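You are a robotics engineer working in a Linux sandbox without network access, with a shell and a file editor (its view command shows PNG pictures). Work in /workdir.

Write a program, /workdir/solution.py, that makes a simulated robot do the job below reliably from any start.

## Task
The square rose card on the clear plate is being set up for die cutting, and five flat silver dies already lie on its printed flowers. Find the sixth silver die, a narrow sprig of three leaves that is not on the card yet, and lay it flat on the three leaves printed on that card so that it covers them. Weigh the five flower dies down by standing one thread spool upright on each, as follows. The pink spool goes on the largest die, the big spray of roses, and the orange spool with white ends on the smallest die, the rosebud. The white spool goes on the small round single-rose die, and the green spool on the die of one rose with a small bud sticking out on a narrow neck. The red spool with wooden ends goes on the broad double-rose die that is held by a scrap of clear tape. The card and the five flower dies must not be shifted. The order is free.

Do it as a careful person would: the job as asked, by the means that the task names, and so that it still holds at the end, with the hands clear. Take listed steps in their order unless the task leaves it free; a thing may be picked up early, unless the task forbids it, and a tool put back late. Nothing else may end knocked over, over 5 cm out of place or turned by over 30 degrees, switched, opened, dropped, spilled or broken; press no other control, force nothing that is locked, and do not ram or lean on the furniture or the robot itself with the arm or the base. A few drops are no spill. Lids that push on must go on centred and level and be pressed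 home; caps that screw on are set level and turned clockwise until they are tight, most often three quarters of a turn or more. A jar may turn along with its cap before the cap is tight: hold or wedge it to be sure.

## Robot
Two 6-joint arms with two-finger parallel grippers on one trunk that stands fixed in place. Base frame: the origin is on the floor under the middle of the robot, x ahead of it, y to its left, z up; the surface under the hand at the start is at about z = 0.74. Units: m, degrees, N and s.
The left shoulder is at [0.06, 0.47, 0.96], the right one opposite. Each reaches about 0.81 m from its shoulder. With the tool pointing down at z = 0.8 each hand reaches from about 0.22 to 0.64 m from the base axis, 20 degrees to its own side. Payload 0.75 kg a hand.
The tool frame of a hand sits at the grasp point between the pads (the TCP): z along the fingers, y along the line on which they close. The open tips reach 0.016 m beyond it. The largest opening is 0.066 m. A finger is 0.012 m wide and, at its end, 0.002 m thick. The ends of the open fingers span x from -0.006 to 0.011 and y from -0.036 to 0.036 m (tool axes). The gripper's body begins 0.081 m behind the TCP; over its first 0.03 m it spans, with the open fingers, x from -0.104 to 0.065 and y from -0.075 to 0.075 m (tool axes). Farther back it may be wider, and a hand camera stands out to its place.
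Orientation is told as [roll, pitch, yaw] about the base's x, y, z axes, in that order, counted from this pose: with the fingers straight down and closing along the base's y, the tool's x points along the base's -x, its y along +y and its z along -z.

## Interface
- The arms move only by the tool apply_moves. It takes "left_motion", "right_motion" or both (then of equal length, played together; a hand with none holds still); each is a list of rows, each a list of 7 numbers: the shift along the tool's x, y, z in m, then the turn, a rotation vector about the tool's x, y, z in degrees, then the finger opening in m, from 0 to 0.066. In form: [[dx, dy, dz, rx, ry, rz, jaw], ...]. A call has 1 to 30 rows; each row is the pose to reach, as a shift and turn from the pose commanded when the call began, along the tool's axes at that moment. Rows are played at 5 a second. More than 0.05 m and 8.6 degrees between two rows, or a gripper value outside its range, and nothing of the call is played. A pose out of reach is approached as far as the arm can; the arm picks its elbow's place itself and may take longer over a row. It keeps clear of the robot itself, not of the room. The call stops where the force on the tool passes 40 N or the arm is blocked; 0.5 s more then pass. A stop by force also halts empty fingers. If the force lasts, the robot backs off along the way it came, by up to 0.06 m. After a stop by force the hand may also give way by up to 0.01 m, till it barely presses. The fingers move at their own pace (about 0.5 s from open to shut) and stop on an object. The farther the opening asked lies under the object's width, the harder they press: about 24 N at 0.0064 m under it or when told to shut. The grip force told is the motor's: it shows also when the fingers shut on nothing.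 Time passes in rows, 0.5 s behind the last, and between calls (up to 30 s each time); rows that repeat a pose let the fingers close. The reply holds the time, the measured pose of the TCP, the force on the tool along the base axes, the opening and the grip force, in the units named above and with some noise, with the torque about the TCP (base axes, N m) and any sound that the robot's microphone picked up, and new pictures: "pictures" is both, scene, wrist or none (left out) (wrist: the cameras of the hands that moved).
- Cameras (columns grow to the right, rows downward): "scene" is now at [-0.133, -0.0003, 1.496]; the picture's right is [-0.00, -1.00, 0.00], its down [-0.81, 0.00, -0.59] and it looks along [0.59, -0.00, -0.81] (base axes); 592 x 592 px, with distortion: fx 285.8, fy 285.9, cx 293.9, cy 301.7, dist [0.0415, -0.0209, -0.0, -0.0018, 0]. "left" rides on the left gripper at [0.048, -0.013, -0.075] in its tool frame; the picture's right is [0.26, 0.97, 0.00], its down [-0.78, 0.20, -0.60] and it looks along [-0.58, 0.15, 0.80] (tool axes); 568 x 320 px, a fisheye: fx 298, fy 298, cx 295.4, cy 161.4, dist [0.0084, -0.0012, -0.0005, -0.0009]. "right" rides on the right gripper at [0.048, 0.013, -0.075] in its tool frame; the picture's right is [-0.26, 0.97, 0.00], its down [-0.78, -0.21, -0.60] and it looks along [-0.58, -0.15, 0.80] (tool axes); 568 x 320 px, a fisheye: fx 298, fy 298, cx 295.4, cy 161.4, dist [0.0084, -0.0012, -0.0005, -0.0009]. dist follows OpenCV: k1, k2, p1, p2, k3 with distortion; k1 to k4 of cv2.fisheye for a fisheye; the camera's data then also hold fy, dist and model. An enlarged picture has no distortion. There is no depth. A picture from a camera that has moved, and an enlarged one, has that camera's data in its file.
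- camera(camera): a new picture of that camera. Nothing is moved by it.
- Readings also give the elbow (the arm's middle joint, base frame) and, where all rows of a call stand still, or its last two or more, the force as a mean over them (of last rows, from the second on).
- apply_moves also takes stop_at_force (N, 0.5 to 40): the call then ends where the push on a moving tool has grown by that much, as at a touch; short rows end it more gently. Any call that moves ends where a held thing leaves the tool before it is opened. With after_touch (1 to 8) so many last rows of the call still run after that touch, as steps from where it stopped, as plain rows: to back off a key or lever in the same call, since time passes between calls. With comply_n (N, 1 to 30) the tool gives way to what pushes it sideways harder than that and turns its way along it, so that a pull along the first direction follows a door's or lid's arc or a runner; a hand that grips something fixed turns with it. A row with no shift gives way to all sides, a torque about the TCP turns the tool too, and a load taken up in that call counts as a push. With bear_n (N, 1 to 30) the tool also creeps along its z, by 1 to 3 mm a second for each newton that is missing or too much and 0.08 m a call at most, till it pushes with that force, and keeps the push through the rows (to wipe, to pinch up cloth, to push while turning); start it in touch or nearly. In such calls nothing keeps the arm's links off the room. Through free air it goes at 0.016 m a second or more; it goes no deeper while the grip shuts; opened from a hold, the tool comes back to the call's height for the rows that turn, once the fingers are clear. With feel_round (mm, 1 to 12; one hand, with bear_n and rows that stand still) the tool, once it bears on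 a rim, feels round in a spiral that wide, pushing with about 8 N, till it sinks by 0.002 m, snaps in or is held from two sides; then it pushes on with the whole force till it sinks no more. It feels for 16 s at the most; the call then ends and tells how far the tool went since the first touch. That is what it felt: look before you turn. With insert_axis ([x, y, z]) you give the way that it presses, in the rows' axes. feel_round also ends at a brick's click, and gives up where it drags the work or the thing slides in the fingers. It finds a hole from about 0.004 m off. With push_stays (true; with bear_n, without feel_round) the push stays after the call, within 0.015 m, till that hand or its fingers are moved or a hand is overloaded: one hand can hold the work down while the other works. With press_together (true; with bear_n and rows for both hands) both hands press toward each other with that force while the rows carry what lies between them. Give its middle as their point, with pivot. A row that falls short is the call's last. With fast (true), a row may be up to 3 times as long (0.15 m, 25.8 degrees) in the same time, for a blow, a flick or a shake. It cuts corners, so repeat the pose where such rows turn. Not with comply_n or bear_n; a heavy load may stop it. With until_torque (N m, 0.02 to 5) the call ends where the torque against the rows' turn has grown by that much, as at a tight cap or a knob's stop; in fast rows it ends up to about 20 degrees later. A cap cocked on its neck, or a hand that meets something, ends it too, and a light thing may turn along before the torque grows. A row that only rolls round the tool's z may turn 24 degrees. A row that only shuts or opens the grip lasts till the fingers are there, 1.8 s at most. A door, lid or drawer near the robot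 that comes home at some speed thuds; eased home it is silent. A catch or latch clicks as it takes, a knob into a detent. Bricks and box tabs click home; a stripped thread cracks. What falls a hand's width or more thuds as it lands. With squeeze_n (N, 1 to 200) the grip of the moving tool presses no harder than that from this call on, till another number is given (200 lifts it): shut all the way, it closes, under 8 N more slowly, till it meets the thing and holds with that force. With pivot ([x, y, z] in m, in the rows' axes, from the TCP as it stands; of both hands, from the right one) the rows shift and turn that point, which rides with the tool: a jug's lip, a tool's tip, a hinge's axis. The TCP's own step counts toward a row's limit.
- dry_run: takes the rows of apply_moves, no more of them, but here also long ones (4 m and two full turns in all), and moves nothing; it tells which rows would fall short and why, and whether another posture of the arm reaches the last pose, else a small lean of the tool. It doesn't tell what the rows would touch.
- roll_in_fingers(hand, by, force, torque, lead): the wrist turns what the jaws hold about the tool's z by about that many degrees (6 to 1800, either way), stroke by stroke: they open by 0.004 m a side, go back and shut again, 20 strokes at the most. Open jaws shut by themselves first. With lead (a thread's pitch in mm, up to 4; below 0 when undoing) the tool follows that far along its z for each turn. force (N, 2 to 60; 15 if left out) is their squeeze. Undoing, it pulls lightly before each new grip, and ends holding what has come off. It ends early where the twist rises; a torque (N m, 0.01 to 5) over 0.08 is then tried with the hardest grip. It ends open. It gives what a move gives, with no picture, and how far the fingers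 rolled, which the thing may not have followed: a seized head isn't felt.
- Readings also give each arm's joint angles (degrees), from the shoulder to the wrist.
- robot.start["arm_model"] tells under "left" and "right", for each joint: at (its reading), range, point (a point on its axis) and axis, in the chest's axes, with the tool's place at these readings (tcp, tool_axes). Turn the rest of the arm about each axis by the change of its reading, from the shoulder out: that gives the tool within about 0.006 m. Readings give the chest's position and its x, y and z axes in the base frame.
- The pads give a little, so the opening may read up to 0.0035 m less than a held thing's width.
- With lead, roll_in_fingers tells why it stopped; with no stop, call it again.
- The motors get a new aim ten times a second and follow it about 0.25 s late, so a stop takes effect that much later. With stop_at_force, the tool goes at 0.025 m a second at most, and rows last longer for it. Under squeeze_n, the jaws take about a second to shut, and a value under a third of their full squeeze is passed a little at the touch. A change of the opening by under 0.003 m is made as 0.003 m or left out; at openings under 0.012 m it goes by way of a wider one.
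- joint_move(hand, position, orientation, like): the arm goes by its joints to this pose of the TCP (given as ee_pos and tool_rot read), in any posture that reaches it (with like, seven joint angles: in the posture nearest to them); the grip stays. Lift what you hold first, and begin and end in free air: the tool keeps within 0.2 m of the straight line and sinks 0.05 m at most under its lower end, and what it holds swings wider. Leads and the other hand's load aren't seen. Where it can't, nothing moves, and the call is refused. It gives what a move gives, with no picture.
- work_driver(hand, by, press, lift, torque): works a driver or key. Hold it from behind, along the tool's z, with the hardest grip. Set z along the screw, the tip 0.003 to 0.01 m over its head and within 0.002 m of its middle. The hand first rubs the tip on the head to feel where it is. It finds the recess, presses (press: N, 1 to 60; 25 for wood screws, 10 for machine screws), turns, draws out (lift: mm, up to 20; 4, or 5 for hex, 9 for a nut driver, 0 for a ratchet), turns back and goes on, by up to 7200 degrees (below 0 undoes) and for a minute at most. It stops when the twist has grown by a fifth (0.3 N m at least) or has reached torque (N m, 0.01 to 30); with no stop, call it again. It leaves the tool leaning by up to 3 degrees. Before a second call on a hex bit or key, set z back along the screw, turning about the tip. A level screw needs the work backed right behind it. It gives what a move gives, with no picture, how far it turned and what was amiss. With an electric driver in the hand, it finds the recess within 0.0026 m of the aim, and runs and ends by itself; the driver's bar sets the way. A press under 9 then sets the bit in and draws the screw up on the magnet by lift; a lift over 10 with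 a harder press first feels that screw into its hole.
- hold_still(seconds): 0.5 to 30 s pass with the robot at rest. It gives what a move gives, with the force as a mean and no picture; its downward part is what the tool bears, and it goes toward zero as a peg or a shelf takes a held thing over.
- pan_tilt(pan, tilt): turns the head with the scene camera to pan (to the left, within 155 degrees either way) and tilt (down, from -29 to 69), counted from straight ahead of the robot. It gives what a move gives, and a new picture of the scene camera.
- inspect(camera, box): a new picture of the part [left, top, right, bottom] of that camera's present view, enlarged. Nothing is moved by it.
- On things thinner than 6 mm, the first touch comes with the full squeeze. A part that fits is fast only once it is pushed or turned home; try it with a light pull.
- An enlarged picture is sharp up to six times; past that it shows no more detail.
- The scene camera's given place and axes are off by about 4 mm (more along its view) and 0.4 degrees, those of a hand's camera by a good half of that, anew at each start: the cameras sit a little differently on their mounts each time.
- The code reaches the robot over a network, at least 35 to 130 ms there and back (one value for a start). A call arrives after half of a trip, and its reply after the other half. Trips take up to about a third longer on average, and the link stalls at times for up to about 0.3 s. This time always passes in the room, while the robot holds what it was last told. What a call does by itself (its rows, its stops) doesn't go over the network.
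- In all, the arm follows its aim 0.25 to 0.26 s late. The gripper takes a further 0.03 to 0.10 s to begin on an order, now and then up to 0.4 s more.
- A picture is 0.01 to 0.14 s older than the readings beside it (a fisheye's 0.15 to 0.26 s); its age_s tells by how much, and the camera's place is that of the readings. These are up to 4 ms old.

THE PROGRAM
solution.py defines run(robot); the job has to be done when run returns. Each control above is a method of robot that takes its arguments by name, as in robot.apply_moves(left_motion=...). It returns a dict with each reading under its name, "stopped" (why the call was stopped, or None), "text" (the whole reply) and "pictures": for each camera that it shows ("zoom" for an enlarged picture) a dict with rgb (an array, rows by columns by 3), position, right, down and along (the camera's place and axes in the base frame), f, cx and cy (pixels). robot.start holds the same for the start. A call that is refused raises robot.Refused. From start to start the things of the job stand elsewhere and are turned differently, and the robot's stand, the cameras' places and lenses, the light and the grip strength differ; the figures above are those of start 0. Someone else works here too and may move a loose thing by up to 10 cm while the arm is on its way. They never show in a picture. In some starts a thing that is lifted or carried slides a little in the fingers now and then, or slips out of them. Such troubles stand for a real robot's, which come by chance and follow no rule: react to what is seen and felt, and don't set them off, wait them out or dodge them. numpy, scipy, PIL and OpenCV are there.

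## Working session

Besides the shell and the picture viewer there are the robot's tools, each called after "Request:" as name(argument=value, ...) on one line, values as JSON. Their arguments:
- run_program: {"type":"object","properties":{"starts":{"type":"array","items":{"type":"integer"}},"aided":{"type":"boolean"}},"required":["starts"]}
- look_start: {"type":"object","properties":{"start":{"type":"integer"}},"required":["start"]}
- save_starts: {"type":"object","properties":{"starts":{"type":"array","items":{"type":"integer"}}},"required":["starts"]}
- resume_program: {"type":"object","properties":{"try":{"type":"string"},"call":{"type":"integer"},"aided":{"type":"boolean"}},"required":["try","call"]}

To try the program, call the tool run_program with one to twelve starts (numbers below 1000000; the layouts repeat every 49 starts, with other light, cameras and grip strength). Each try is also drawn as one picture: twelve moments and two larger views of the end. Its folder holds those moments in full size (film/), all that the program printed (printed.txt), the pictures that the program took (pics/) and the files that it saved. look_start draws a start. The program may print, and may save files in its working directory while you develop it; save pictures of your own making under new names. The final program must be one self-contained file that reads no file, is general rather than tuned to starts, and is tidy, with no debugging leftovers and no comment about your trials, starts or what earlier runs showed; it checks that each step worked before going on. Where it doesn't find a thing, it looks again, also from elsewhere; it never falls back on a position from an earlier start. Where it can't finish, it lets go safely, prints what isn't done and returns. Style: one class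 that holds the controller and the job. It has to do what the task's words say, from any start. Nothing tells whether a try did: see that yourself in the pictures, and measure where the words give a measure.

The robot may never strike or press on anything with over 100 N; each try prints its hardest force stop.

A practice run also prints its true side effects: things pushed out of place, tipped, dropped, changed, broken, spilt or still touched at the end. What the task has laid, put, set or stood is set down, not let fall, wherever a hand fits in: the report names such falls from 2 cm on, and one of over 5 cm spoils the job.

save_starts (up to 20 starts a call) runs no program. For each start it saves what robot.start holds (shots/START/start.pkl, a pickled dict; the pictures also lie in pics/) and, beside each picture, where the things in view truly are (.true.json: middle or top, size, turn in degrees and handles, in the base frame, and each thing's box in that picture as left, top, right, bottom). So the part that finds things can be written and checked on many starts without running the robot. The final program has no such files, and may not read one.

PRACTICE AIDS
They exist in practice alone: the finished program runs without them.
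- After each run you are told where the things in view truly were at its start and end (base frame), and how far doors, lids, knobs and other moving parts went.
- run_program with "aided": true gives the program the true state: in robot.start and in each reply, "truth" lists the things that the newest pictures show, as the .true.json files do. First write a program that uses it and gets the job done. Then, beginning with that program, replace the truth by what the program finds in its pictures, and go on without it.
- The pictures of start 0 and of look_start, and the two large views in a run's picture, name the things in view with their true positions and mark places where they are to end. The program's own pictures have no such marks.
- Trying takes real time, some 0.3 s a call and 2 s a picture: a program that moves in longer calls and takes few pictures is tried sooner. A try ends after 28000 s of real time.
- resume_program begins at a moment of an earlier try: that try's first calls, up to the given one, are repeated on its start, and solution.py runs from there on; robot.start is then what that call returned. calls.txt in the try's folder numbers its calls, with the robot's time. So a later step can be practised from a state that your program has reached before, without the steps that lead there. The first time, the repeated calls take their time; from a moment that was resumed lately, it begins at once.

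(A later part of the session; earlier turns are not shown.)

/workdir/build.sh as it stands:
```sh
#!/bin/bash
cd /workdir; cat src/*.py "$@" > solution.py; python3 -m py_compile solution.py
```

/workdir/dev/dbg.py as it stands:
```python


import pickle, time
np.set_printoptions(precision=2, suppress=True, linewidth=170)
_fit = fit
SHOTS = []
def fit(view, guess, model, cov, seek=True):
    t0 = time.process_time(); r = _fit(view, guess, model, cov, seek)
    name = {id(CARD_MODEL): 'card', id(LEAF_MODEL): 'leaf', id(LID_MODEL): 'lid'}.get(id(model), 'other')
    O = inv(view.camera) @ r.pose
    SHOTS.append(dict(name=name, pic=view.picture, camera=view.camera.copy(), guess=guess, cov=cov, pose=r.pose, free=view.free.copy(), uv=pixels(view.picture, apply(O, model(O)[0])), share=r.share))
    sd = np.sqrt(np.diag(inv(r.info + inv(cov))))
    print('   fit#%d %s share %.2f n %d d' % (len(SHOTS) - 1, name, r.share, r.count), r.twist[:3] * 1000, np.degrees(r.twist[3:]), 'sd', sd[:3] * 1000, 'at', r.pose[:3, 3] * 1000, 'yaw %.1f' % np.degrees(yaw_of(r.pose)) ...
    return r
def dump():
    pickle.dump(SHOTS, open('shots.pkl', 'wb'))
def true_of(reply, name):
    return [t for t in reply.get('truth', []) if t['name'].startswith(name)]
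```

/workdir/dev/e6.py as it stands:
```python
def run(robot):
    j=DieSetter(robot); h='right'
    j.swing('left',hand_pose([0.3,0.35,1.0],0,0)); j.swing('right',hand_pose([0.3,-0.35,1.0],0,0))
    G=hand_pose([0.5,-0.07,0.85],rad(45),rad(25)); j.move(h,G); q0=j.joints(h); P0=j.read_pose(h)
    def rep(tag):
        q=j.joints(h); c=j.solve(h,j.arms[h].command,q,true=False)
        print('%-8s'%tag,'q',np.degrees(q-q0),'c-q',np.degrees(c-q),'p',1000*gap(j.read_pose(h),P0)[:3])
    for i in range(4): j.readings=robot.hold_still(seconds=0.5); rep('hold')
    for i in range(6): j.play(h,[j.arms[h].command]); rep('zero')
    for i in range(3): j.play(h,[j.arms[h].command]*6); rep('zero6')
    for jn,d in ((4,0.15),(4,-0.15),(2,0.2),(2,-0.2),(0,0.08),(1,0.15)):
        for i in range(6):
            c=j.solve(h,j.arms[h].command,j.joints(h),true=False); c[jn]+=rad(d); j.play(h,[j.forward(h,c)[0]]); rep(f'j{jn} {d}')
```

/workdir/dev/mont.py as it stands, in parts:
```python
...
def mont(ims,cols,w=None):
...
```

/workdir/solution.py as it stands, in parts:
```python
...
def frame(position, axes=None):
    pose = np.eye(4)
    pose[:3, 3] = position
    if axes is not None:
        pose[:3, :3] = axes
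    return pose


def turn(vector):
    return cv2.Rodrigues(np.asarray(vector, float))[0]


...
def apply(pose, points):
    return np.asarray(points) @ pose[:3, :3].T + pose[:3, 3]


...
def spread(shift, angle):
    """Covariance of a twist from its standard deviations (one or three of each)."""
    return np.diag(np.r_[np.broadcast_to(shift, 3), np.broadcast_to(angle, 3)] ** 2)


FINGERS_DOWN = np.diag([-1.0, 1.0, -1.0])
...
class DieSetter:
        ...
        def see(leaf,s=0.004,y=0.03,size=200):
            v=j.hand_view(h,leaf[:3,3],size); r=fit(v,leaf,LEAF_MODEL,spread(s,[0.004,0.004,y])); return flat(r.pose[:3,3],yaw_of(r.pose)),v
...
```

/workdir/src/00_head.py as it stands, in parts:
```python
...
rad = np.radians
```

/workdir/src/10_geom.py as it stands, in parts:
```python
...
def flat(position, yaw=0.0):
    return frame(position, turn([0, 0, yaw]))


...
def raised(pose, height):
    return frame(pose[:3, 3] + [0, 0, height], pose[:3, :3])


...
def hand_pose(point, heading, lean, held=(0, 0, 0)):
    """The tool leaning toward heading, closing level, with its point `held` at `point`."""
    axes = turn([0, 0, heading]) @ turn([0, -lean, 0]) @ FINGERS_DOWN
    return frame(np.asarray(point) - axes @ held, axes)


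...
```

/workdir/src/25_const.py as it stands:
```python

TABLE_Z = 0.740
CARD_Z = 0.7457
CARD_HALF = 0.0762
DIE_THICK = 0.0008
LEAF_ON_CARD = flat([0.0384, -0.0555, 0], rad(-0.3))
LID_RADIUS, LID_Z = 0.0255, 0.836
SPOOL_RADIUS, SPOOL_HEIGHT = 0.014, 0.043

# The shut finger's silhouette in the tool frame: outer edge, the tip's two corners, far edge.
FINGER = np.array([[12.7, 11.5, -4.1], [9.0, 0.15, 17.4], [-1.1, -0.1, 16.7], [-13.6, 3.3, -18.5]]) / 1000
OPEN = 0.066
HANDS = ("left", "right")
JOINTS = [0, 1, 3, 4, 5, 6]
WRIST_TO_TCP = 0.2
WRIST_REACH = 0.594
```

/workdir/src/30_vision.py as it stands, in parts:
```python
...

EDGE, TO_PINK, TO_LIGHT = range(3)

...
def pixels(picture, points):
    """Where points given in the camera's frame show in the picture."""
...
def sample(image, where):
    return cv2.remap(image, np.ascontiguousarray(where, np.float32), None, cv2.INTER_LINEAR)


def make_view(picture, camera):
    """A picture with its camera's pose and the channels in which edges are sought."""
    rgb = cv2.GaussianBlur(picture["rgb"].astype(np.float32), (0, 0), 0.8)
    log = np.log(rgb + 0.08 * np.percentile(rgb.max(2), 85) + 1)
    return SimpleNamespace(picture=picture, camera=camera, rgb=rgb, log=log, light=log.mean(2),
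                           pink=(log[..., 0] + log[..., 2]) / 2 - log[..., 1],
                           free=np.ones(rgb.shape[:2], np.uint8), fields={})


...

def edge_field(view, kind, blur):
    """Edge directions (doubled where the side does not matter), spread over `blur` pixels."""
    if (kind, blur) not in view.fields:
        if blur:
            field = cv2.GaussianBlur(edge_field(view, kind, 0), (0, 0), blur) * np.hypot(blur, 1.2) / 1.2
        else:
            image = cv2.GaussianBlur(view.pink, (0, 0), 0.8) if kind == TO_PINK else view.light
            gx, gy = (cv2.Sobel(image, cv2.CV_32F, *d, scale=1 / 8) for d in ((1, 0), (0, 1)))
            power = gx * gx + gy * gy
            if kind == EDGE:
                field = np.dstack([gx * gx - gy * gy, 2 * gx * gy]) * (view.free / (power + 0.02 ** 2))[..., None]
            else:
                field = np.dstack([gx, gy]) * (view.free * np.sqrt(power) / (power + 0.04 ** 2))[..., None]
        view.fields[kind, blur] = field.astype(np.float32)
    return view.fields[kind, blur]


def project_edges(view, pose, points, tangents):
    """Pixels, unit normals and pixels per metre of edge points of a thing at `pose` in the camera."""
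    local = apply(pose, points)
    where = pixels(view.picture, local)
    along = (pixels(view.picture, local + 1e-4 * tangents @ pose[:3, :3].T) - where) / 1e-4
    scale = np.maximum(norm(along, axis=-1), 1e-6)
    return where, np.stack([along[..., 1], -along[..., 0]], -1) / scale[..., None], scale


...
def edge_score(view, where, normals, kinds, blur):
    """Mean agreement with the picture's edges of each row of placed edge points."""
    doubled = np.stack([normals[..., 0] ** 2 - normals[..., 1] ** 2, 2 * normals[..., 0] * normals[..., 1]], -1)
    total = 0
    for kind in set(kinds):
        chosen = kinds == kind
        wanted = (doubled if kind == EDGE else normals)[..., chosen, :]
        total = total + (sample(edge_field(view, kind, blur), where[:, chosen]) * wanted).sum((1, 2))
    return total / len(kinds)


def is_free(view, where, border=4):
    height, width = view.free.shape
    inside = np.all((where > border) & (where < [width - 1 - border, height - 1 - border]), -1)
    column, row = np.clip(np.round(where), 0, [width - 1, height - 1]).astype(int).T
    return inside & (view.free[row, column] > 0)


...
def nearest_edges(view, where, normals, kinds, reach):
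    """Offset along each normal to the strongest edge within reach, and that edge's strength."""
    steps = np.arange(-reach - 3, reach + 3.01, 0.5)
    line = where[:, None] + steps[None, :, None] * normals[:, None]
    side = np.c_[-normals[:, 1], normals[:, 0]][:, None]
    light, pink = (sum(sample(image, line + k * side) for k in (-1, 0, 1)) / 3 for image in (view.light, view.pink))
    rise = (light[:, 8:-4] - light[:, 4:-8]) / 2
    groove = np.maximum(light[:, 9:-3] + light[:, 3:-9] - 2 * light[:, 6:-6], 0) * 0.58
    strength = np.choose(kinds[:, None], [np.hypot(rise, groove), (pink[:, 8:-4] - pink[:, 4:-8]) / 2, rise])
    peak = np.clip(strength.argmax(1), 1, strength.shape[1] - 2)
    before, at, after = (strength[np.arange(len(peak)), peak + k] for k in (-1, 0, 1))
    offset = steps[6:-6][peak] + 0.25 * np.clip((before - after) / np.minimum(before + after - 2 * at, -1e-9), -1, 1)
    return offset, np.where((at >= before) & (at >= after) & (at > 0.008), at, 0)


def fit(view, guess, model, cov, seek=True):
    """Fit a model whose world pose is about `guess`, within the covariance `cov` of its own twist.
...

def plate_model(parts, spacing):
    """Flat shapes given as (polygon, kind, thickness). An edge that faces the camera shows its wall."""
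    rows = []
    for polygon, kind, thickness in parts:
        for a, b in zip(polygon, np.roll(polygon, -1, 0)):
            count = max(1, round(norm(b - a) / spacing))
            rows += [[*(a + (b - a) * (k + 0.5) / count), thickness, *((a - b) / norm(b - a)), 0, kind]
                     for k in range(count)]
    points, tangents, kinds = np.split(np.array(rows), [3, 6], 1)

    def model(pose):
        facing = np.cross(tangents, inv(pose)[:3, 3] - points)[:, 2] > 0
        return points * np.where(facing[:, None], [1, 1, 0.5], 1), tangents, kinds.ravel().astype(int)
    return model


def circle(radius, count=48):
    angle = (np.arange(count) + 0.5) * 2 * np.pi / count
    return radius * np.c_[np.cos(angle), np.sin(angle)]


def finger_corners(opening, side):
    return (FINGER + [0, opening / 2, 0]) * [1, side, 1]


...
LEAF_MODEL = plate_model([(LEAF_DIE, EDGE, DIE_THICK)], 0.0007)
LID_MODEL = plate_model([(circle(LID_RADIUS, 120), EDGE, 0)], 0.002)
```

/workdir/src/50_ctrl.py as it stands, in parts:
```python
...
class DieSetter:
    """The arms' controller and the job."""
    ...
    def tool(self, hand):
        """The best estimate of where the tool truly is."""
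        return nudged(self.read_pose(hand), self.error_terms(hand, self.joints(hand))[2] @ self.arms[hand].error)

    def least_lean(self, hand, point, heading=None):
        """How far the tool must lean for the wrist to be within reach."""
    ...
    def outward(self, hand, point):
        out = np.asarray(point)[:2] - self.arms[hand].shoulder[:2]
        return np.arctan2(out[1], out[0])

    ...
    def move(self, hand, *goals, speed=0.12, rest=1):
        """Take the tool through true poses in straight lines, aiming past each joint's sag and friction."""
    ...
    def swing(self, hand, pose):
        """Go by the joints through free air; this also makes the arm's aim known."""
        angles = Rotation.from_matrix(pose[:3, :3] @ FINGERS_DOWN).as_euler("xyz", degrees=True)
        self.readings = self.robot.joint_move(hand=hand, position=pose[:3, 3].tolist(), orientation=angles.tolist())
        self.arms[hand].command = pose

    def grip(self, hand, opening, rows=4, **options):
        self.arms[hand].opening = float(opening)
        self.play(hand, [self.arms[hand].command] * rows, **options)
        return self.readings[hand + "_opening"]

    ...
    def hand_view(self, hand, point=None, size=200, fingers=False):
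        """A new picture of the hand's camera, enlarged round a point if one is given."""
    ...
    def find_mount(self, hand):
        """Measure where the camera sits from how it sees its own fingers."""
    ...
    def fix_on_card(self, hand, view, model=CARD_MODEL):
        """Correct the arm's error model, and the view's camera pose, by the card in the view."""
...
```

View /workdir/m.png

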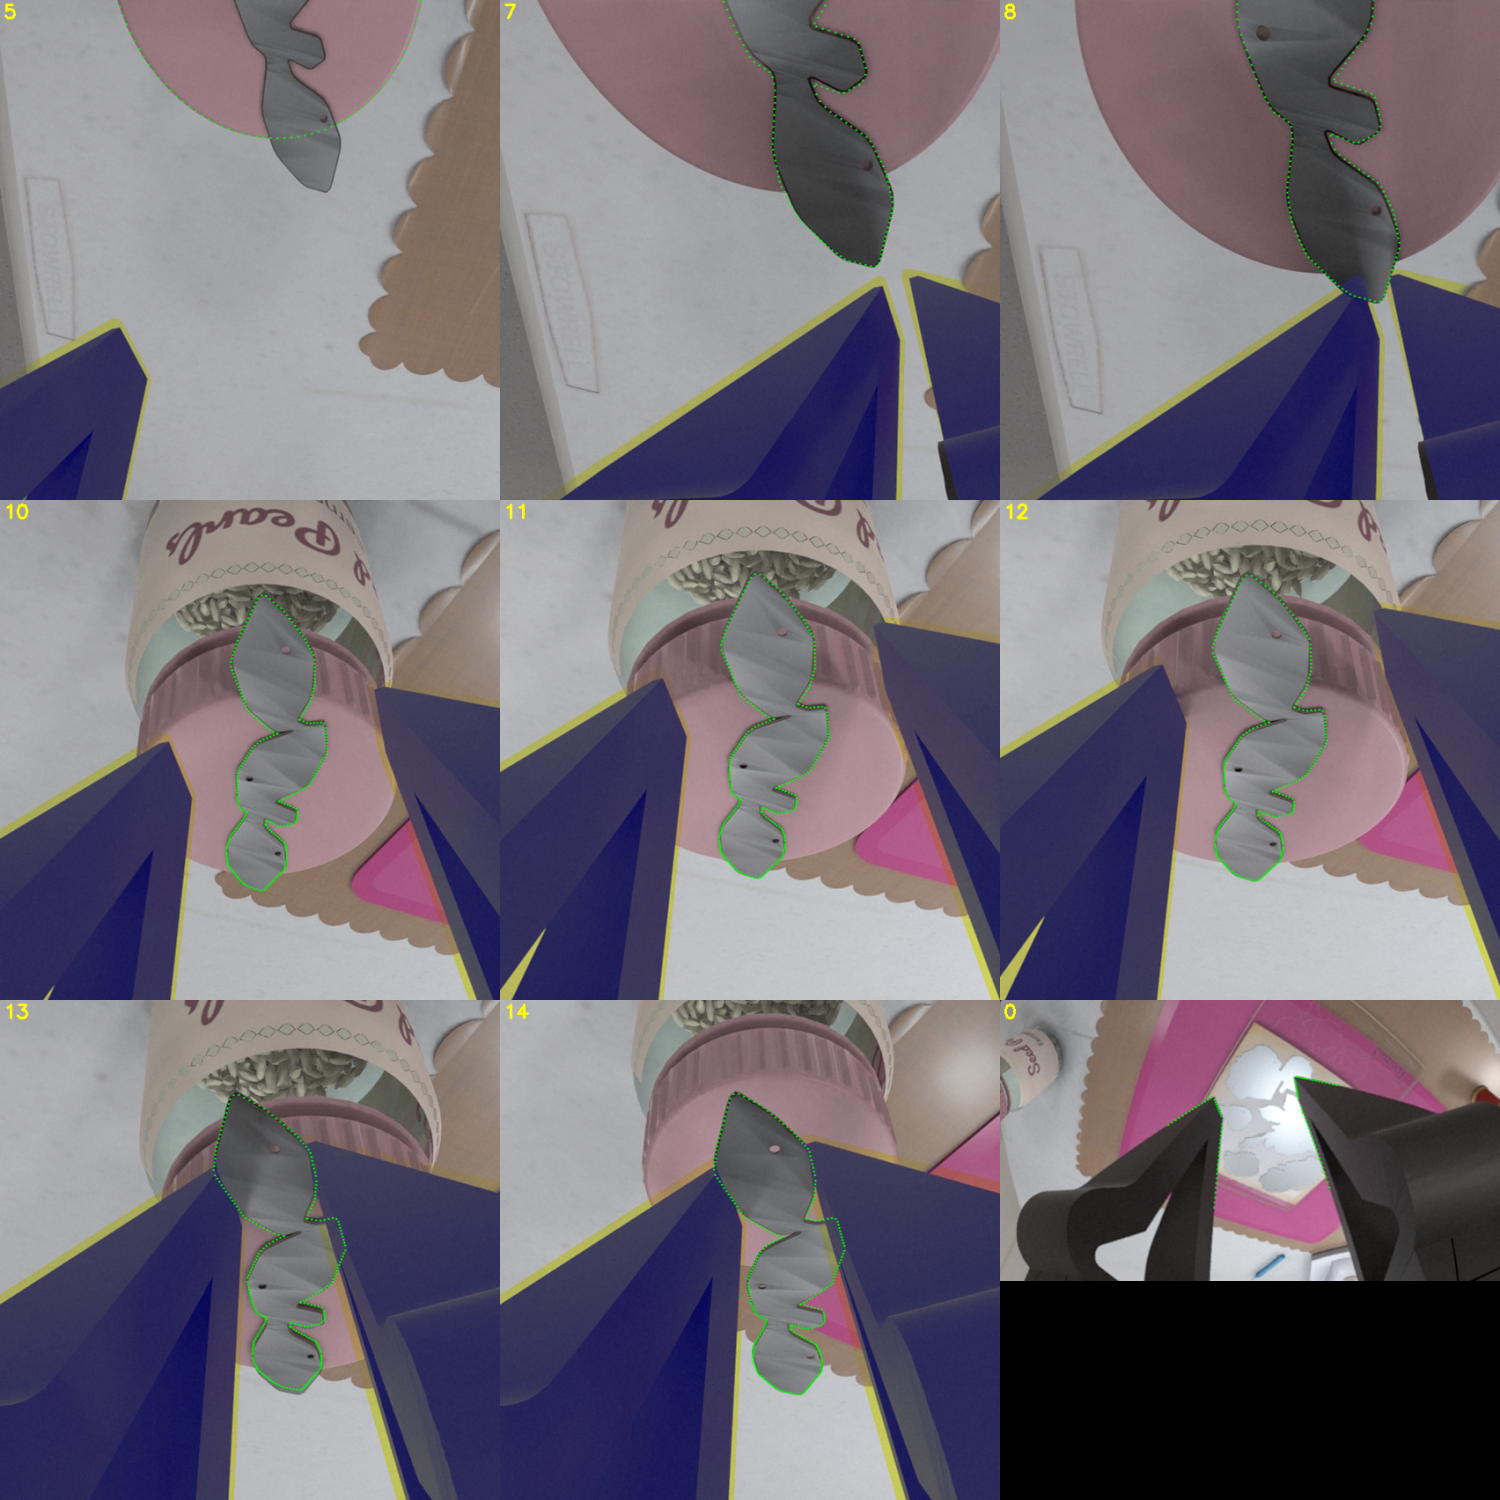

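```bash
cd /workdir; cat > dev/e7.py <<'E'
def run(robot):
    j=DieSetter(robot); LOG=[]
    def snap(h,tag,**k):
        r=robot.camera(camera=h); LOG.append(dict(tag=tag,h=h,pic=r['pictures'][h],camera=j.tool(h)@j.arms[h].mount,tool=j.tool(h),jaw=j.readings[h+'_opening'],truth=r.get('truth'),**k))
    try:
        pr=np.array(true_of(robot.start,'leaves')[0]['top']); c=pr+[-0.0364,0.0568,0]; c[2]=CARD_Z
        j.card=flat(c,rad(-2))
        j.swing('left',hand_pose([0.3,0.35,1.0],0,0)); j.swing('right',hand_pose([0.3,-0.35,1.0],0,0))
        S=[np.array(t['centre']) for t in true_of(robot.start,'thread')]
        for h,s in (('right',1),('left',-1)):
            p=c+[-0.07,-0.07*s,0.13]; j.move(h,hand_pose(p,s*rad(45),j.least_lean(h,p)+0.02),speed=0.2)
            j.find_mount(h); j.fix_on_card(h,j.hand_view(h))
            p=c+[-0.1,-0.03*s,0.1]; j.move(h,hand_pose(p,s*rad(55),rad(25))); j.fix_on_card(h,j.hand_view(h))
            for n,p in enumerate(x for x in S if x[1]*s<0):
                hd=j.outward(h,p); lean=rad([25,10,35][n])
                j.move(h,hand_pose(p+[0,0,0.12],hd,lean)); snap(h,'high',p=p)
                j.move(h,hand_pose(p+[0,0,0.06],hd,lean)); snap(h,'hover',p=p)
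                j.move(h,hand_pose(p+[0,0,0.012],hd,lean),speed=0.05); snap(h,'at',p=p)
                j.grip(h,0,7,squeeze_n=10); snap(h,'shut',p=p); print(j.readings[h+'_opening'],j.readings[h+'_grasp_force'],p,[t['centre'] for t in true_of(j.readings,'thread') if norm(t['centre']-p)<0.04])
                j.move(h,raised(j.tool(h),0.02),speed=0.05); snap(h,'lift',p=p)
                j.move(h,raised(j.tool(h),-0.02),speed=0.05); j.grip(h,0.05); j.move(h,raised(j.tool(h),0.1)); j.grip(h,OPEN)
            j.move(h,hand_pose([0.3,-0.35*s,1.0],0,0),speed=0.2)
    finally: dump(); pickle.dump(LOG,open('log.pkl','wb'))
E
./build.sh dev/dbg.py dev/e7.py
```

```text
(no output)
```

Request:
run_program(starts=[0], aided=true)

```text
start 0: the program crashed; ended at 77 s after 51 calls; force stops 0; side effects: none; picture: runs/015_start0/film.png
truly, at the start (base frame, m): leaf trio die middle [0.521, -0.251, 0.837], turned -90.0 degrees; leaves printed on the pink topper top [0.525, -0.056, 0.746], turned -92.0 degrees; thread spool middle [0.334, 0.247, 0.762], turned 1.0 degrees; rose spray die middle [0.47, 0.021, 0.746], turned -92.0 degrees; thread spool middle [0.329, -0.163, 0.762], turned -43.0 degrees; rose and bud die middle [0.444, -0.038, 0.746], turned -92.0 degrees; thread spool middle [0.329, 0.17, 0.762], turned 46.0 degrees; double rose die middle [0.528, 0.043, 0.746], turned -92.0 degrees; thread spool middle [0.403, 0.25, 0.762], turned 99.0 degrees; single rose die middle [0.54, -0.014, 0.746], turned -92.0 degrees; thread spool middle [0.296, -0.067, 0.762], turned 156.0 degrees; rosebud die middle [0.492, -0.048, 0.746], turned -92.0 degrees; bead jar lid middle [0.52, -0.25, 0.829], turned -90.0 degrees; lamp head middle [0.627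, 0.163, 1.196], turned to -0.0 degrees (shut 0.0, open 60.0); bead jar middle [0.52, -0.25, 0.786], turned -90.0 degrees; brown non-stick liner middle [0.474, 0.034, 0.74], turned -90.0 degrees
truly, at the end (base frame, m): leaf trio die middle [0.521, -0.251, 0.837], turned -90.0 degrees; leaves printed on the pink topper top [0.525, -0.056, 0.746], turned -92.0 degrees; thread spool middle [0.334, 0.247, 0.762], turned 1.0 degrees; rose spray die middle [0.47, 0.021, 0.746], turned -92.0 degrees; thread spool middle [0.33, -0.133, 0.762], turned -42.0 degrees; rose and bud die middle [0.444, -0.038, 0.746], turned -92.0 degrees; thread spool middle [0.329, 0.17, 0.762], turned 46.0 degrees; double rose die middle [0.528, 0.043, 0.746], turned -92.0 degrees; thread spool middle [0.403, 0.25, 0.762], turned 99.0 degrees; single rose die middle [0.54, -0.014, 0.746], turned -92.0 degrees; thread spool middle [0.293, -0.066, 0.762], turned 156.0 degrees; rosebud die middle [0.492, -0.048, 0.746], turned -92.0 degrees; frosted plastic shim middle [0.341, 0.424, 0.74], turned -52.0 degrees; brown non-stick liner middle [0.474, 0.034, 0.74], turned -90.0 degrees; scored cutting plate middle [0.468, 0.001, 0.744], turned -91.0 degrees; clear grid ruler middle [0.585, 0.374, 0.741], turned 23.0 degrees
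truly, parts that move: lamp head turns from 0 (shut) to 60 (open) degrees: -0 at the start, -0 to -0 on the way, -0 at the end
   fit#0 other share 1.00 n 84 d [ 0.9  -0.52 -6.08] [-0.03 -0.02  0.05] sd [0.08 0.04 0.22] at [418.25 -69.37 882.76] yaw -134.7 0.15s
   fit#1 other share 0.98 n 82 d [ 0.55 -0.68 -5.03] [-0.05 -0.1  -0.04] sd [0.05 0.06 0.12] at [418.53 -69.32 881.93] yaw -134.7 0.13s
   fit#2 card share 0.75 n 865 d [-0.38 -5.63 -2.37] [-0.89  0.25 -0.46] sd [0.23 0.18 0.43] at [488.02  -4.82 743.33] yaw -2.5 0.17s
   fit#3 card share 0.82 n 949 d [ 0.49  1.4  -0.88] [-0.12  0.14  0.05] sd [0.26 0.17 0.25] at [489.14   2.18 744.82] yaw -1.9 0.18s
0.0 3.5 [ 0.33 -0.16  0.76] [[0.33, -0.133, 0.762]]
0.0218 7.7 [ 0.3  -0.07  0.76] [[0.293, -0.067, 0.762]]
   fit#4 other share 0.98 n 82 d [ 1.59 -3.08 -4.54] [ 0.19  0.06 -0.04] sd [0.09 0.04 0.25] at [415.93  69.71 880.8 ] yaw 134.7 0.13s
   fit#5 other share 1.00 n 84 d [ 1.02 -2.97 -2.9 ] [ 0.29 -0.03  0.  ] sd [0.05 0.06 0.13] at [417.32  68.68 878.87] yaw 134.7 0.14s
   fit#6 card share 0.75 n 879 d [ 6.77  4.02 -1.17] [ 1.83 -3.11  0.98] sd [0.23 0.21 0.5 ] at [495.5    4.58 744.53] yaw -1.1 0.15s
   fit#7 card share 0.72 n 816 d [-3.65 -3.23  0.4 ] [-0.27  0.43 -0.35] sd [0.3  0.18 0.32] at [484.84  -2.3  746.1 ] yaw -2.3 0.16s
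Traceback (most recent call last):
  File "solution.py", line 663, in run
    j.move(h,hand_pose(p+[0,0,0.012],hd,lean),speed=0.05); snap(h,'at',p=p)
    ~~~~~~^^^^^^^^^^^^^^^^^^^^^^^^^^^^^^^^^^^^^^^^^^^^^^^
  File "solution.py", line 523, in move
    raise Trouble(f"the {hand} arm cannot reach {np.round(goal[:3, 3], 3)}")
<run_path>.Trouble: the left arm cannot reach [0.33 0.25 0.77]
```

```bash
cd /workdir; cat dev/mont.py; python3 - <<'E'
import pickle,cv2,sys,glob
sys.path.insert(0,'dev')
from mont import mont
L=pickle.load(open(sorted(glob.glob('runs/*_start0'))[-1]+'/log.pkl','rb'))
cv2.imwrite('m.png',mont([x['pic']['rgb'][...,::-1].copy() for x in L if x['tag'] in('hover','at','lift')],3,568))
E
```

```text
import sys,cv2,numpy as np
def mont(ims,cols,w=None):
    if w: ims=[cv2.resize(i,(w,int(i.shape[0]*w/i.shape[1])),interpolation=cv2.INTER_AREA if i.shape[1]>w else cv2.INTER_CUBIC) for i in ims]
    H=max(i.shape[0] for i in ims);W=max(i.shape[1] for i in ims)
    rows=(len(ims)+cols-1)//cols
    M=np.zeros((rows*H,cols*W,3),np.uint8)
    for k,i in enumerate(ims):
        if i.ndim==2: i=cv2.cvtColor(i,cv2.COLOR_GRAY2BGR)
        M[k//cols*H:k//cols*H+i.shape[0],k%cols*W:k%cols*W+i.shape[1]]=i
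    return M
if __name__=='__main__':
    cv2.imwrite('/workdir/m.png',mont([cv2.imread(f) for f in sys.argv[3:]],int(sys.argv[1]),int(sys.argv[2])))
```

View /workdir/m.png

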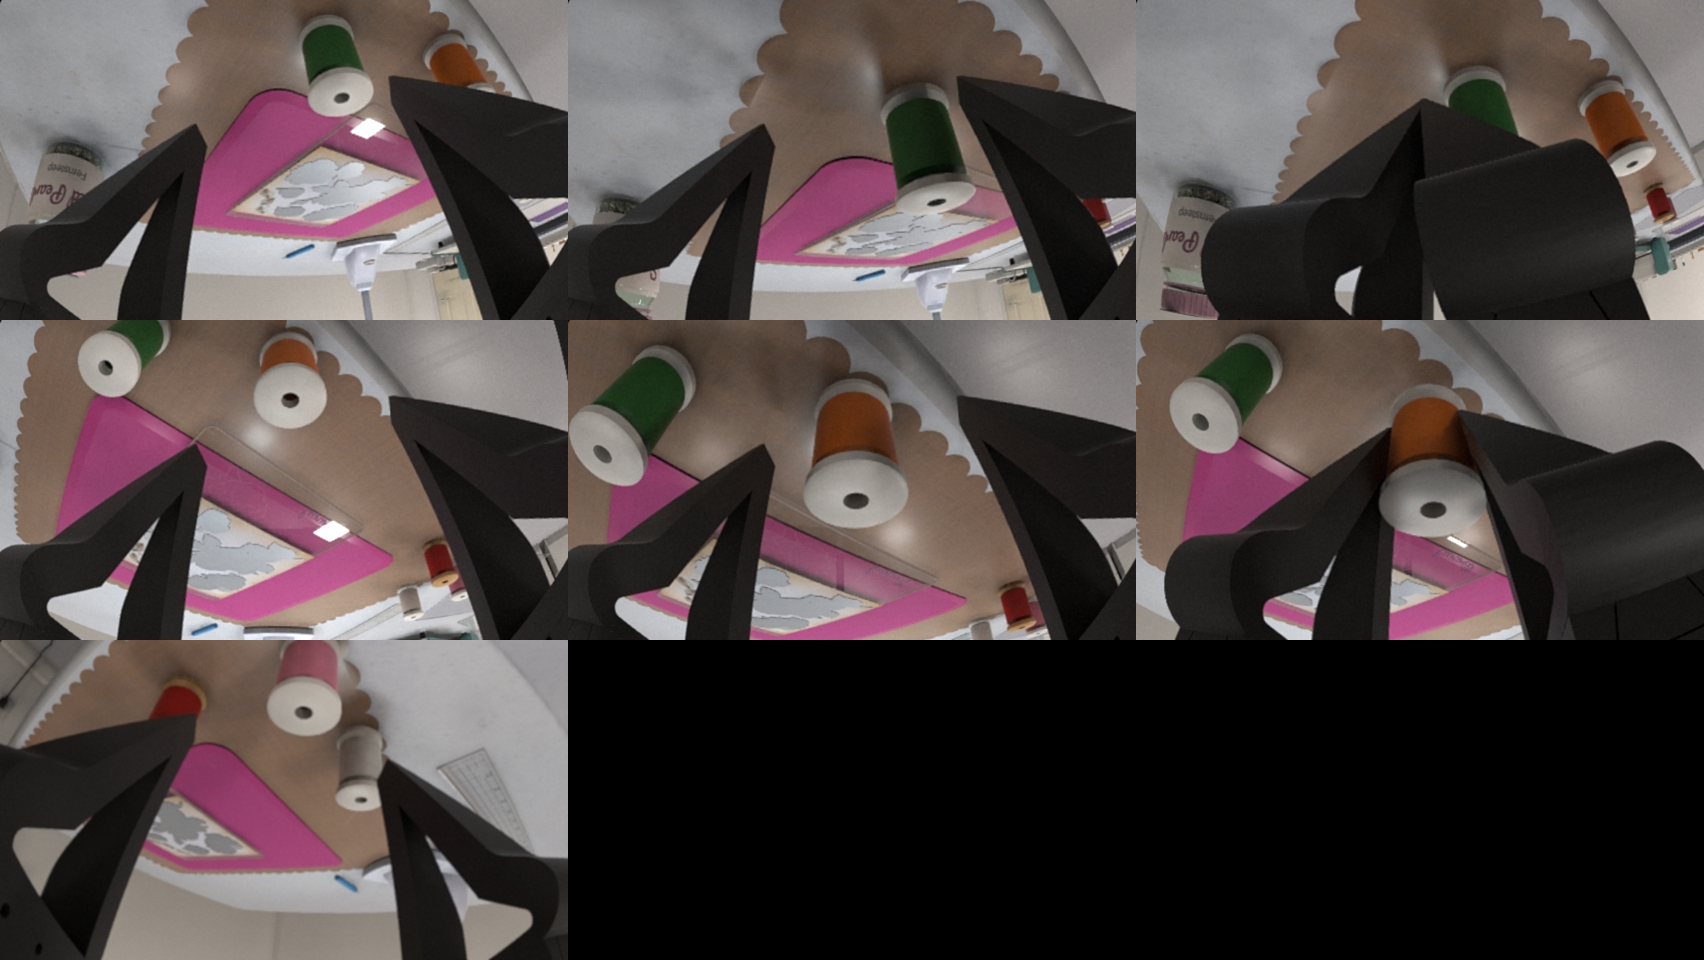

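```bash
cd /workdir; python3 - <<'E'
import pickle,numpy as np,json
np.set_printoptions(precision=3,suppress=True,linewidth=200)
s=pickle.load(open('shots/0/start.pkl','rb'))
for h in ('left',):
    m=s['arm_model'][h]
    for k in m: print(k,np.array(m[k]))
L=pickle.load(open('runs/015_start0/log.pkl','rb'))
print([x['tag'] for x in L])
print(L[7]['truth'][:3])
import cv2,sys
sys.path.insert(0,'dev')
from mont import mont
cv2.imwrite('m.png',mont([cv2.resize(L[i]['pic']['rgb'][y:y+170,x:x+170,::-1],None,fx=4,fy=4,interpolation=cv2.INTER_CUBIC) for i,x,y in ((2,275,65),(7,200,45))],2))
E
```

```text
at [51.07 12.57  0.   73.14  0.01 94.99 50.94]
range [[-175.  175.]
 [-104.   70.]
 [   0.    0.]
 [   2.  178.]
 [-175.  175.]
 [-105.  126.]
 [-175.  175.]]
point [[ 0.06   0.47  -0.048]
 [ 0.06   0.47   0.   ]
 [ 0.06   0.47   0.   ]
 [ 0.138  0.374  0.28 ]
 [ 0.263  0.219  0.295]
 [ 0.326  0.141  0.302]
 [ 0.325  0.142  0.198]]
axis [[ 0.     0.    -1.   ]
 [ 0.778  0.628  0.   ]
 [ 0.     0.     0.   ]
 [ 0.778  0.628  0.   ]
 [-0.627  0.776 -0.075]
 [ 0.778  0.628 -0.   ]
 [ 0.008 -0.01   1.   ]]
slides [False False False False False False False]
tcp [0.324 0.143 0.102]
tool_axes [[-1.     0.002  0.007]
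 [ 0.002  1.     0.009]
 [-0.007  0.009 -1.   ]]
['high', 'hover', 'at', 'shut', 'lift', 'high', 'hover', 'at', 'shut', 'lift', 'high', 'hover']
[{'name': 'leaf trio die', 'centre': [0.521, -0.251, 0.837], 'size': [0.036, 0.064, 0.001], 'yaw': -90.0, 'tilt': 0, 'foot_top_z': [0.836, 0.837]}, {'name': 'leaves printed on the pink topper', 'top': [0.525, -0.056, 0.746], 'size': [0.04, 0.067], 'yaw': -92.0}, {'name': 'thread spool', 'centre': [0.334, 0.247, 0.762], 'size': [0.028, 0.028, 0.043], 'yaw': 1.0, 'tilt': 0, 'foot_top_z': [0.74, 0.783]}]
```

View /workdir/m.png

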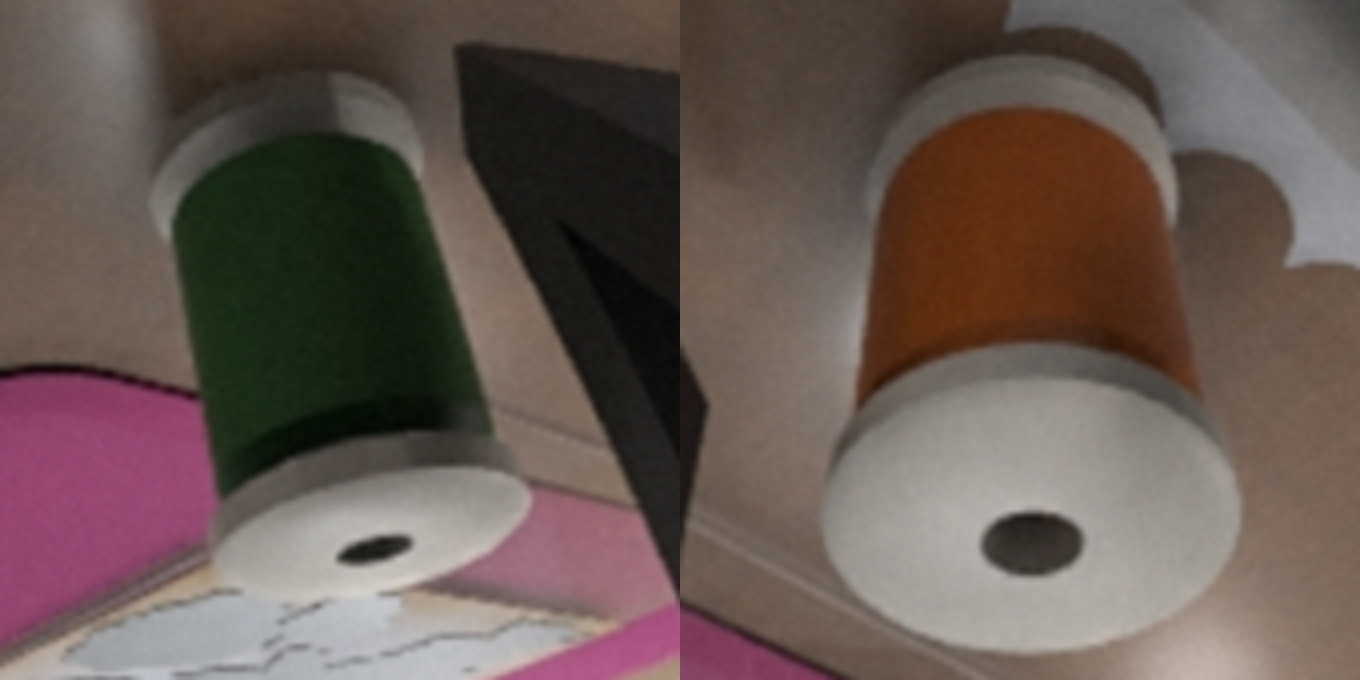

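```bash
cd /workdir; python3 - <<'E'
s=open('src/30_vision.py').read()
s=s.replace("EDGE, TO_PINK, TO_LIGHT = range(3)","EDGE, TO_PINK, TO_LIGHT, COLOUR = range(4)")
a=s.index("def edge_field"); b=s.index("def project_edges")
s=s[:a]+'''def gradients(image):
    return (np.atleast_3d(cv2.Sobel(image, cv2.CV_32F, *d, scale=1 / 8)) for d in ((1, 0), (0, 1)))


def edge_lines(image, floor):
    """Each pixel's edge direction with its angle doubled, fading below the contrast `floor`."""
    gx, gy = gradients(image)
    return np.dstack([(gx * gx - gy * gy).mean(2), 2 * (gx * gy).mean(2)]) / (
        (gx * gx + gy * gy).mean(2, keepdims=True) + floor ** 2)


def doubled(normals):
    return np.stack([normals[..., 0] ** 2 - normals[..., 1] ** 2, 2 * normals[..., 0] * normals[..., 1]], -1)


def edge_field(view, kind, blur):
    """Edge directions (doubled where the side does not matter), spread over `blur` pixels."""
    if (kind, blur) not in view.fields:
        if blur:
            field = cv2.GaussianBlur(edge_field(view, kind, 0), (0, 0), blur) * np.hypot(blur, 1.2) / 1.2
        elif kind in (EDGE, COLOUR):
            field = edge_lines(view.light if kind == EDGE else view.log, 0.02) * view.free[..., None]
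        else:
            field = np.dstack([*gradients(cv2.GaussianBlur(view.pink, (0, 0), 0.8) if kind == TO_PINK else view.light)])
            size = norm(field, axis=2, keepdims=True)
            field = field * view.free[..., None] * size / (size ** 2 + 0.04 ** 2)
        view.fields[kind, blur] = field.astype(np.float32)
    return view.fields[kind, blur]


'''+s[b:]
s=s.replace('''    doubled = np.stack([normals[..., 0] ** 2 - normals[..., 1] ** 2, 2 * normals[..., 0] * normals[..., 1]], -1)
    total = 0
''','''    total = 0
''').replace('''        wanted = (doubled if kind == EDGE else normals)[..., chosen, :]
''','''        wanted = doubled(normals[chosen]) if kind in (EDGE, COLOUR) else normals[chosen]
''')
a=s.index("    light, pink = (sum("); b=s.index("    peak = np.clip")
s=s[:a]+'''    colour = sum(sample(view.log, line + k * side) for k in (-1, 0, 1)) / 3
    light, rise = colour.mean(2), (colour[:, 8:-4] - colour[:, 4:-8]) / 2
    groove = np.maximum(light[:, 9:-3] + light[:, 3:-9] - 2 * light[:, 6:-6], 0) * 0.58
    strength = np.choose(kinds[:, None], [np.hypot(rise.mean(2), groove), rise @ PINKNESS, rise.mean(2),
                                          norm(rise, axis=2) / np.sqrt(3)])
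'''+s[b:]
s=s.replace('''                           pink=(log[..., 0] + log[..., 2]) / 2 - log[..., 1],
''','''                           pink=log @ PINKNESS,
''').replace("range(4)\n","range(4)\nPINKNESS = np.float32([0.5, -1, 0.5])\n",1)
s=s.replace('''def plate_model(''','''def match(view, centre, reach, model, yaws=(0,), step=0.001, count=1):
    """The best places for a model's flat outline on the level plane through `centre`, as (score, pose)."""
    points, tangents, _ = model(frame([0, 0, 1], FINGERS_DOWN))
    radius = int(norm(points[:, :2], axis=1).max() / step) + 2
    ticks = np.arange(-(reach // step) - radius, reach // step + radius + 1) * step
    grid = np.dstack([*np.meshgrid(ticks, ticks), np.zeros((len(ticks),) * 2)]) + centre
    local = apply(inv(view.camera), grid)
    where = pixels(view.picture, local)
    usable = cv2.erode(np.uint8(sample(view.free, where) * (local[..., 2] > 0.02)), np.ones((5, 5)))
    lines = edge_lines(cv2.GaussianBlur(sample(view.log, where), (0, 0), 0.7), 0.025) * usable[..., None]
    lines = cv2.GaussianBlur(np.float32(lines), (0, 0), 0.9)
    scores = []
    for yaw in yaws:
        axes = turn([0, 0, yaw])
        column, row = np.round(points @ axes.T / step + radius).astype(int).T[:2]
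        kernel = np.zeros((2 * radius + 1, 2 * radius + 1, 2), np.float32)
        np.add.at(kernel, (row, column), -doubled(tangents @ axes.T) / len(points))
        scores.append(cv2.matchTemplate(lines, kernel, cv2.TM_CCORR))
    best, found = np.max(scores, 0), []
    for _ in range(count):
        row, column = np.unravel_index(best.argmax(), best.shape)
        yaw = yaws[np.argmax([score[row, column] for score in scores])]
        found.append((best[row, column], flat(grid[row + radius, column + radius], yaw)))
        cv2.circle(best, (int(column), int(row)), radius, -1, -1)
    return found


def plate_model(''')
s=s.replace('''def finger_corners(''','''def spool_model(pose):
    """The rims and flanks of a spool, whose origin is the middle of its foot, that the camera can see."""
    eye = inv(pose)[:3, 3]
    ring, side, parts = circle(1), eye[:2] / norm(eye[:2]), []
    for radius, height in SPOOL_RIMS:
        near = ring[(ring @ eye[:2] > radius) | (height == SPOOL_HEIGHT)][::1 if radius > 0.005 else 2]
        parts.append(np.c_[radius * near, np.full(len(near), height), near[:, 1], -near[:, 0], 0 * near[:, 0]])
    toward = min(THREAD_RADIUS / norm(eye[:2]), 1)
    for sign in (-1, 1):
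        flank = THREAD_RADIUS * (toward * side + sign * np.sqrt(1 - toward ** 2) * side[::-1] * [-1, 1])
        parts.append([[*flank, height, 0, 0, 1] for height in np.linspace(0.007, 0.037, 16)])
    points, tangents = np.hsplit(np.vstack(parts), 2)
    shown = spool_shows(eye, points)
    return points[shown], tangents[shown], np.full(shown.sum(), COLOUR)


def spool_shows(eye, points):
    """Whether points on a spool are clear of its top flange as seen from `eye`."""
    under = SPOOL_RIMS[2][1]
    crossing = points + (eye - points) * ((under - points[:, 2]) / (eye[2] - points[:, 2]))[:, None]
    return (points[:, 2] >= under) | (norm(crossing[:, :2], axis=1) > SPOOL_RADIUS + 0.0005)


def thread_tint(view, pose):
    """Log ratios of red and of blue to green on a spool's thread; None if too little of it shows."""
    eye = (inv(pose) @ view.camera)[:3, 3]
    ring = circle(THREAD_RADIUS)
    ring = ring[ring @ eye[:2] > 0.6 * THREAD_RADIUS * norm(eye[:2])]
    points = np.array([[*point, height] for point in ring for height in np.linspace(0.01, 0.034, 8)])
    where = pixels(view.picture, apply(inv(view.camera) @ pose, points))
    where = where[spool_shows(eye, points) & is_free(view, where)]
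    if len(where) < 12:
        return None
    red, green, blue = np.median(sample(view.log, where[None])[0], 0)
    return np.array([red - green, blue - green])


def finger_corners(''')
s=s.replace("LID_MODEL = plate_model([(circle(LID_RADIUS, 120), EDGE, 0)], 0.002)","""LID_MODEL = plate_model([(circle(LID_RADIUS, 120), COLOUR, 0)], 0.002)
SPOOL_TOP_MODEL = plate_model([(circle(radius), COLOUR, 0) for radius, _ in SPOOL_RIMS[:2]], 0.002)""")
open('src/30_vision.py','w').write(s)
s=open('src/25_const.py').read()
s=s.replace("SPOOL_RADIUS, SPOOL_HEIGHT = 0.014, 0.043","""SPOOL_RADIUS, SPOOL_HEIGHT, THREAD_RADIUS = 0.014, 0.043, 0.012
# A spool's rims as (radius, height): top, hole, under the top flange, the thread's lower end, foot.
SPOOL_RIMS = [(0.014, 0.043), (0.0035, 0.043), (0.014, 0.0405), (0.012, 0.0045), (0.014, 0.0)]""")
open('src/25_const.py','w').write(s)
E
./build.sh dev/dbg.py; cat > dev/t13.py <<'E'
import sys; sys.path[:0]=['/workdir','/workdir/dev']
from solution import *
import solution as S, show
from mont import mont
L=pickle.load(open('runs/015_start0/log.pkl','rb')); ims=[]
for x in L:
    if x['tag'] not in ('high','hover','at'): continue
    v=make_view(x['pic'],x['camera']); t0=time.time()
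    print(x['tag'],[t['centre'] for t in x['truth'] if t['name']=='thread spool' and norm(t['centre']-x['p'])<0.05])
    M=match(v,np.r_[x['p'][:2],TABLE_Z+SPOOL_HEIGHT],0.1,SPOOL_TOP_MODEL,count=4); print([(round(float(s),2),p[:2,3]*1000) for s,p in M],time.time()-t0)
    r=fit(v,raised(M[0][1],-SPOOL_HEIGHT),spool_model,spread(0.003,[0.02,0.02,1e-4])); print(thread_tint(v,r.pose))
    s=SHOTS[-1]; c=s['uv'].mean(0); k=4; im=cv2.resize(s['pic']['rgb'][...,::-1],None,fx=k,fy=k,interpolation=cv2.INTER_CUBIC)
    for u in s['uv']: cv2.circle(im,tuple(np.int32((u+0.5)*k-0.5)),1,(0,255,0),-1)
    ims.append(cv2.getRectSubPix(im,(600,640),tuple(c*k)))
cv2.imwrite('m.png',mont([ims[i] for i in (1,2,4,5,6,7)],3))
E
python3 dev/t13.py
```

```text
high [[0.329, -0.163, 0.762]]
[(0.84, array([298., -68.])), (0.25, array([ 347., -126.])), (0.24, array([395., -87.])), (0.19, array([ 365., -145.]))] 0.01681208610534668
   fit#0 other share 0.72 n 79 d [-0.96 -0.15  0.38] [ 1.76  0.44 -0.  ] sd [0.39 1.06 0.79] at [297.04 -68.15 740.38] yaw 0.0 0.32s
[ 0.6  -0.66]
hover [[0.33, -0.133, 0.762]]
[(0.79, array([ 332., -133.])), (0.4, array([ 427., -237.])), (0.32, array([ 291., -115.])), (0.29, array([ 345., -109.]))] 0.010680198669433594
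   fit#1 other share 0.57 n 94 d [ 1.22  2.2  -1.74] [ 2.27 -1.01 -0.  ] sd [0.16 0.23 0.27] at [ 333.22 -130.8   738.26] yaw -0.0 0.29s
[-0.4  -0.48]
at [[0.33, -0.133, 0.762]]
[(0.62, array([ 331., -134.])), (0.26, array([ 313., -152.])), (0.26, array([ 384., -232.])), (0.24, array([ 371., -134.]))] 0.011658906936645508
   fit#2 other share 0.50 n 85 d [ 3.73  5.92 -2.51] [-1.74  2.39 -0.  ] sd [0.18 0.23 0.12] at [ 334.73 -128.08  737.49] yaw -0.0 0.27s
[-0.31 -0.42]
high [[0.296, -0.067, 0.762]]
[(0.81, array([297., -68.])), (0.41, array([ 332., -132.])), (0.29, array([343., -46.])), (0.24, array([394., -34.]))] 0.011290788650512695
   fit#3 other share 0.74 n 65 d [-0.17  0.25  0.84] [ 0.28 -0.48  0.  ] sd [0.65 0.6  0.57] at [296.83 -67.75 740.84] yaw -0.0 0.27s
None
hover [[0.296, -0.067, 0.762]]
[(0.83, array([ 331., -133.])), (0.82, array([297., -68.])), (0.26, array([340.,  15.])), (0.26, array([319., -64.]))] 0.014951705932617188
   fit#4 other share 0.70 n 87 d [ 2.63 -0.46 -1.01] [-0.53 -2.47 -0.  ] sd [0.35 0.12 0.3 ] at [ 333.63 -133.46  738.99] yaw 0.0 0.28s
[-0.42 -0.5 ]
at [[0.296, -0.067, 0.762]]
[(0.76, array([297., -68.])), (0.74, array([ 332., -133.])), (0.37, array([ 308., -104.])), (0.33, array([272., -79.]))] 0.011685609817504883
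   fit#5 other share 0.53 n 83 d [ 0.93  1.43 -1.16] [ 0.65 -0.31  0.  ] sd [0.09 0.1  0.11] at [297.93 -66.57 738.84] yaw -0.0 0.22s
[ 0.59 -0.63]
high [[0.334, 0.247, 0.762]]
[(0.81, array([406., 249.])), (0.78, array([333., 169.])), (0.19, array([364., 265.])), (0.19, array([363., 179.]))] 0.011466741561889648
   fit#6 other share 0.55 n 89 d [ 2.69 -0.31 -2.12] [-0.47 -1.72 -0.  ] sd [0.51 0.23 0.61] at [408.69 248.69 737.88] yaw 0.0 0.25s
[ 0.08 -0.06]
hover [[0.334, 0.247, 0.762]]
[(0.83, array([338., 247.])), (0.75, array([407., 250.])), (0.26, array([310., 206.])), (0.21, array([353., 191.]))] 0.011085033416748047
   fit#7 other share 0.74 n 93 d [-0.71  0.1   0.43] [-0.28  0.19 -0.  ] sd [0.41 0.25 0.26] at [337.29 247.1  740.43] yaw -0.0 0.26s
[0.5 0.1]
```

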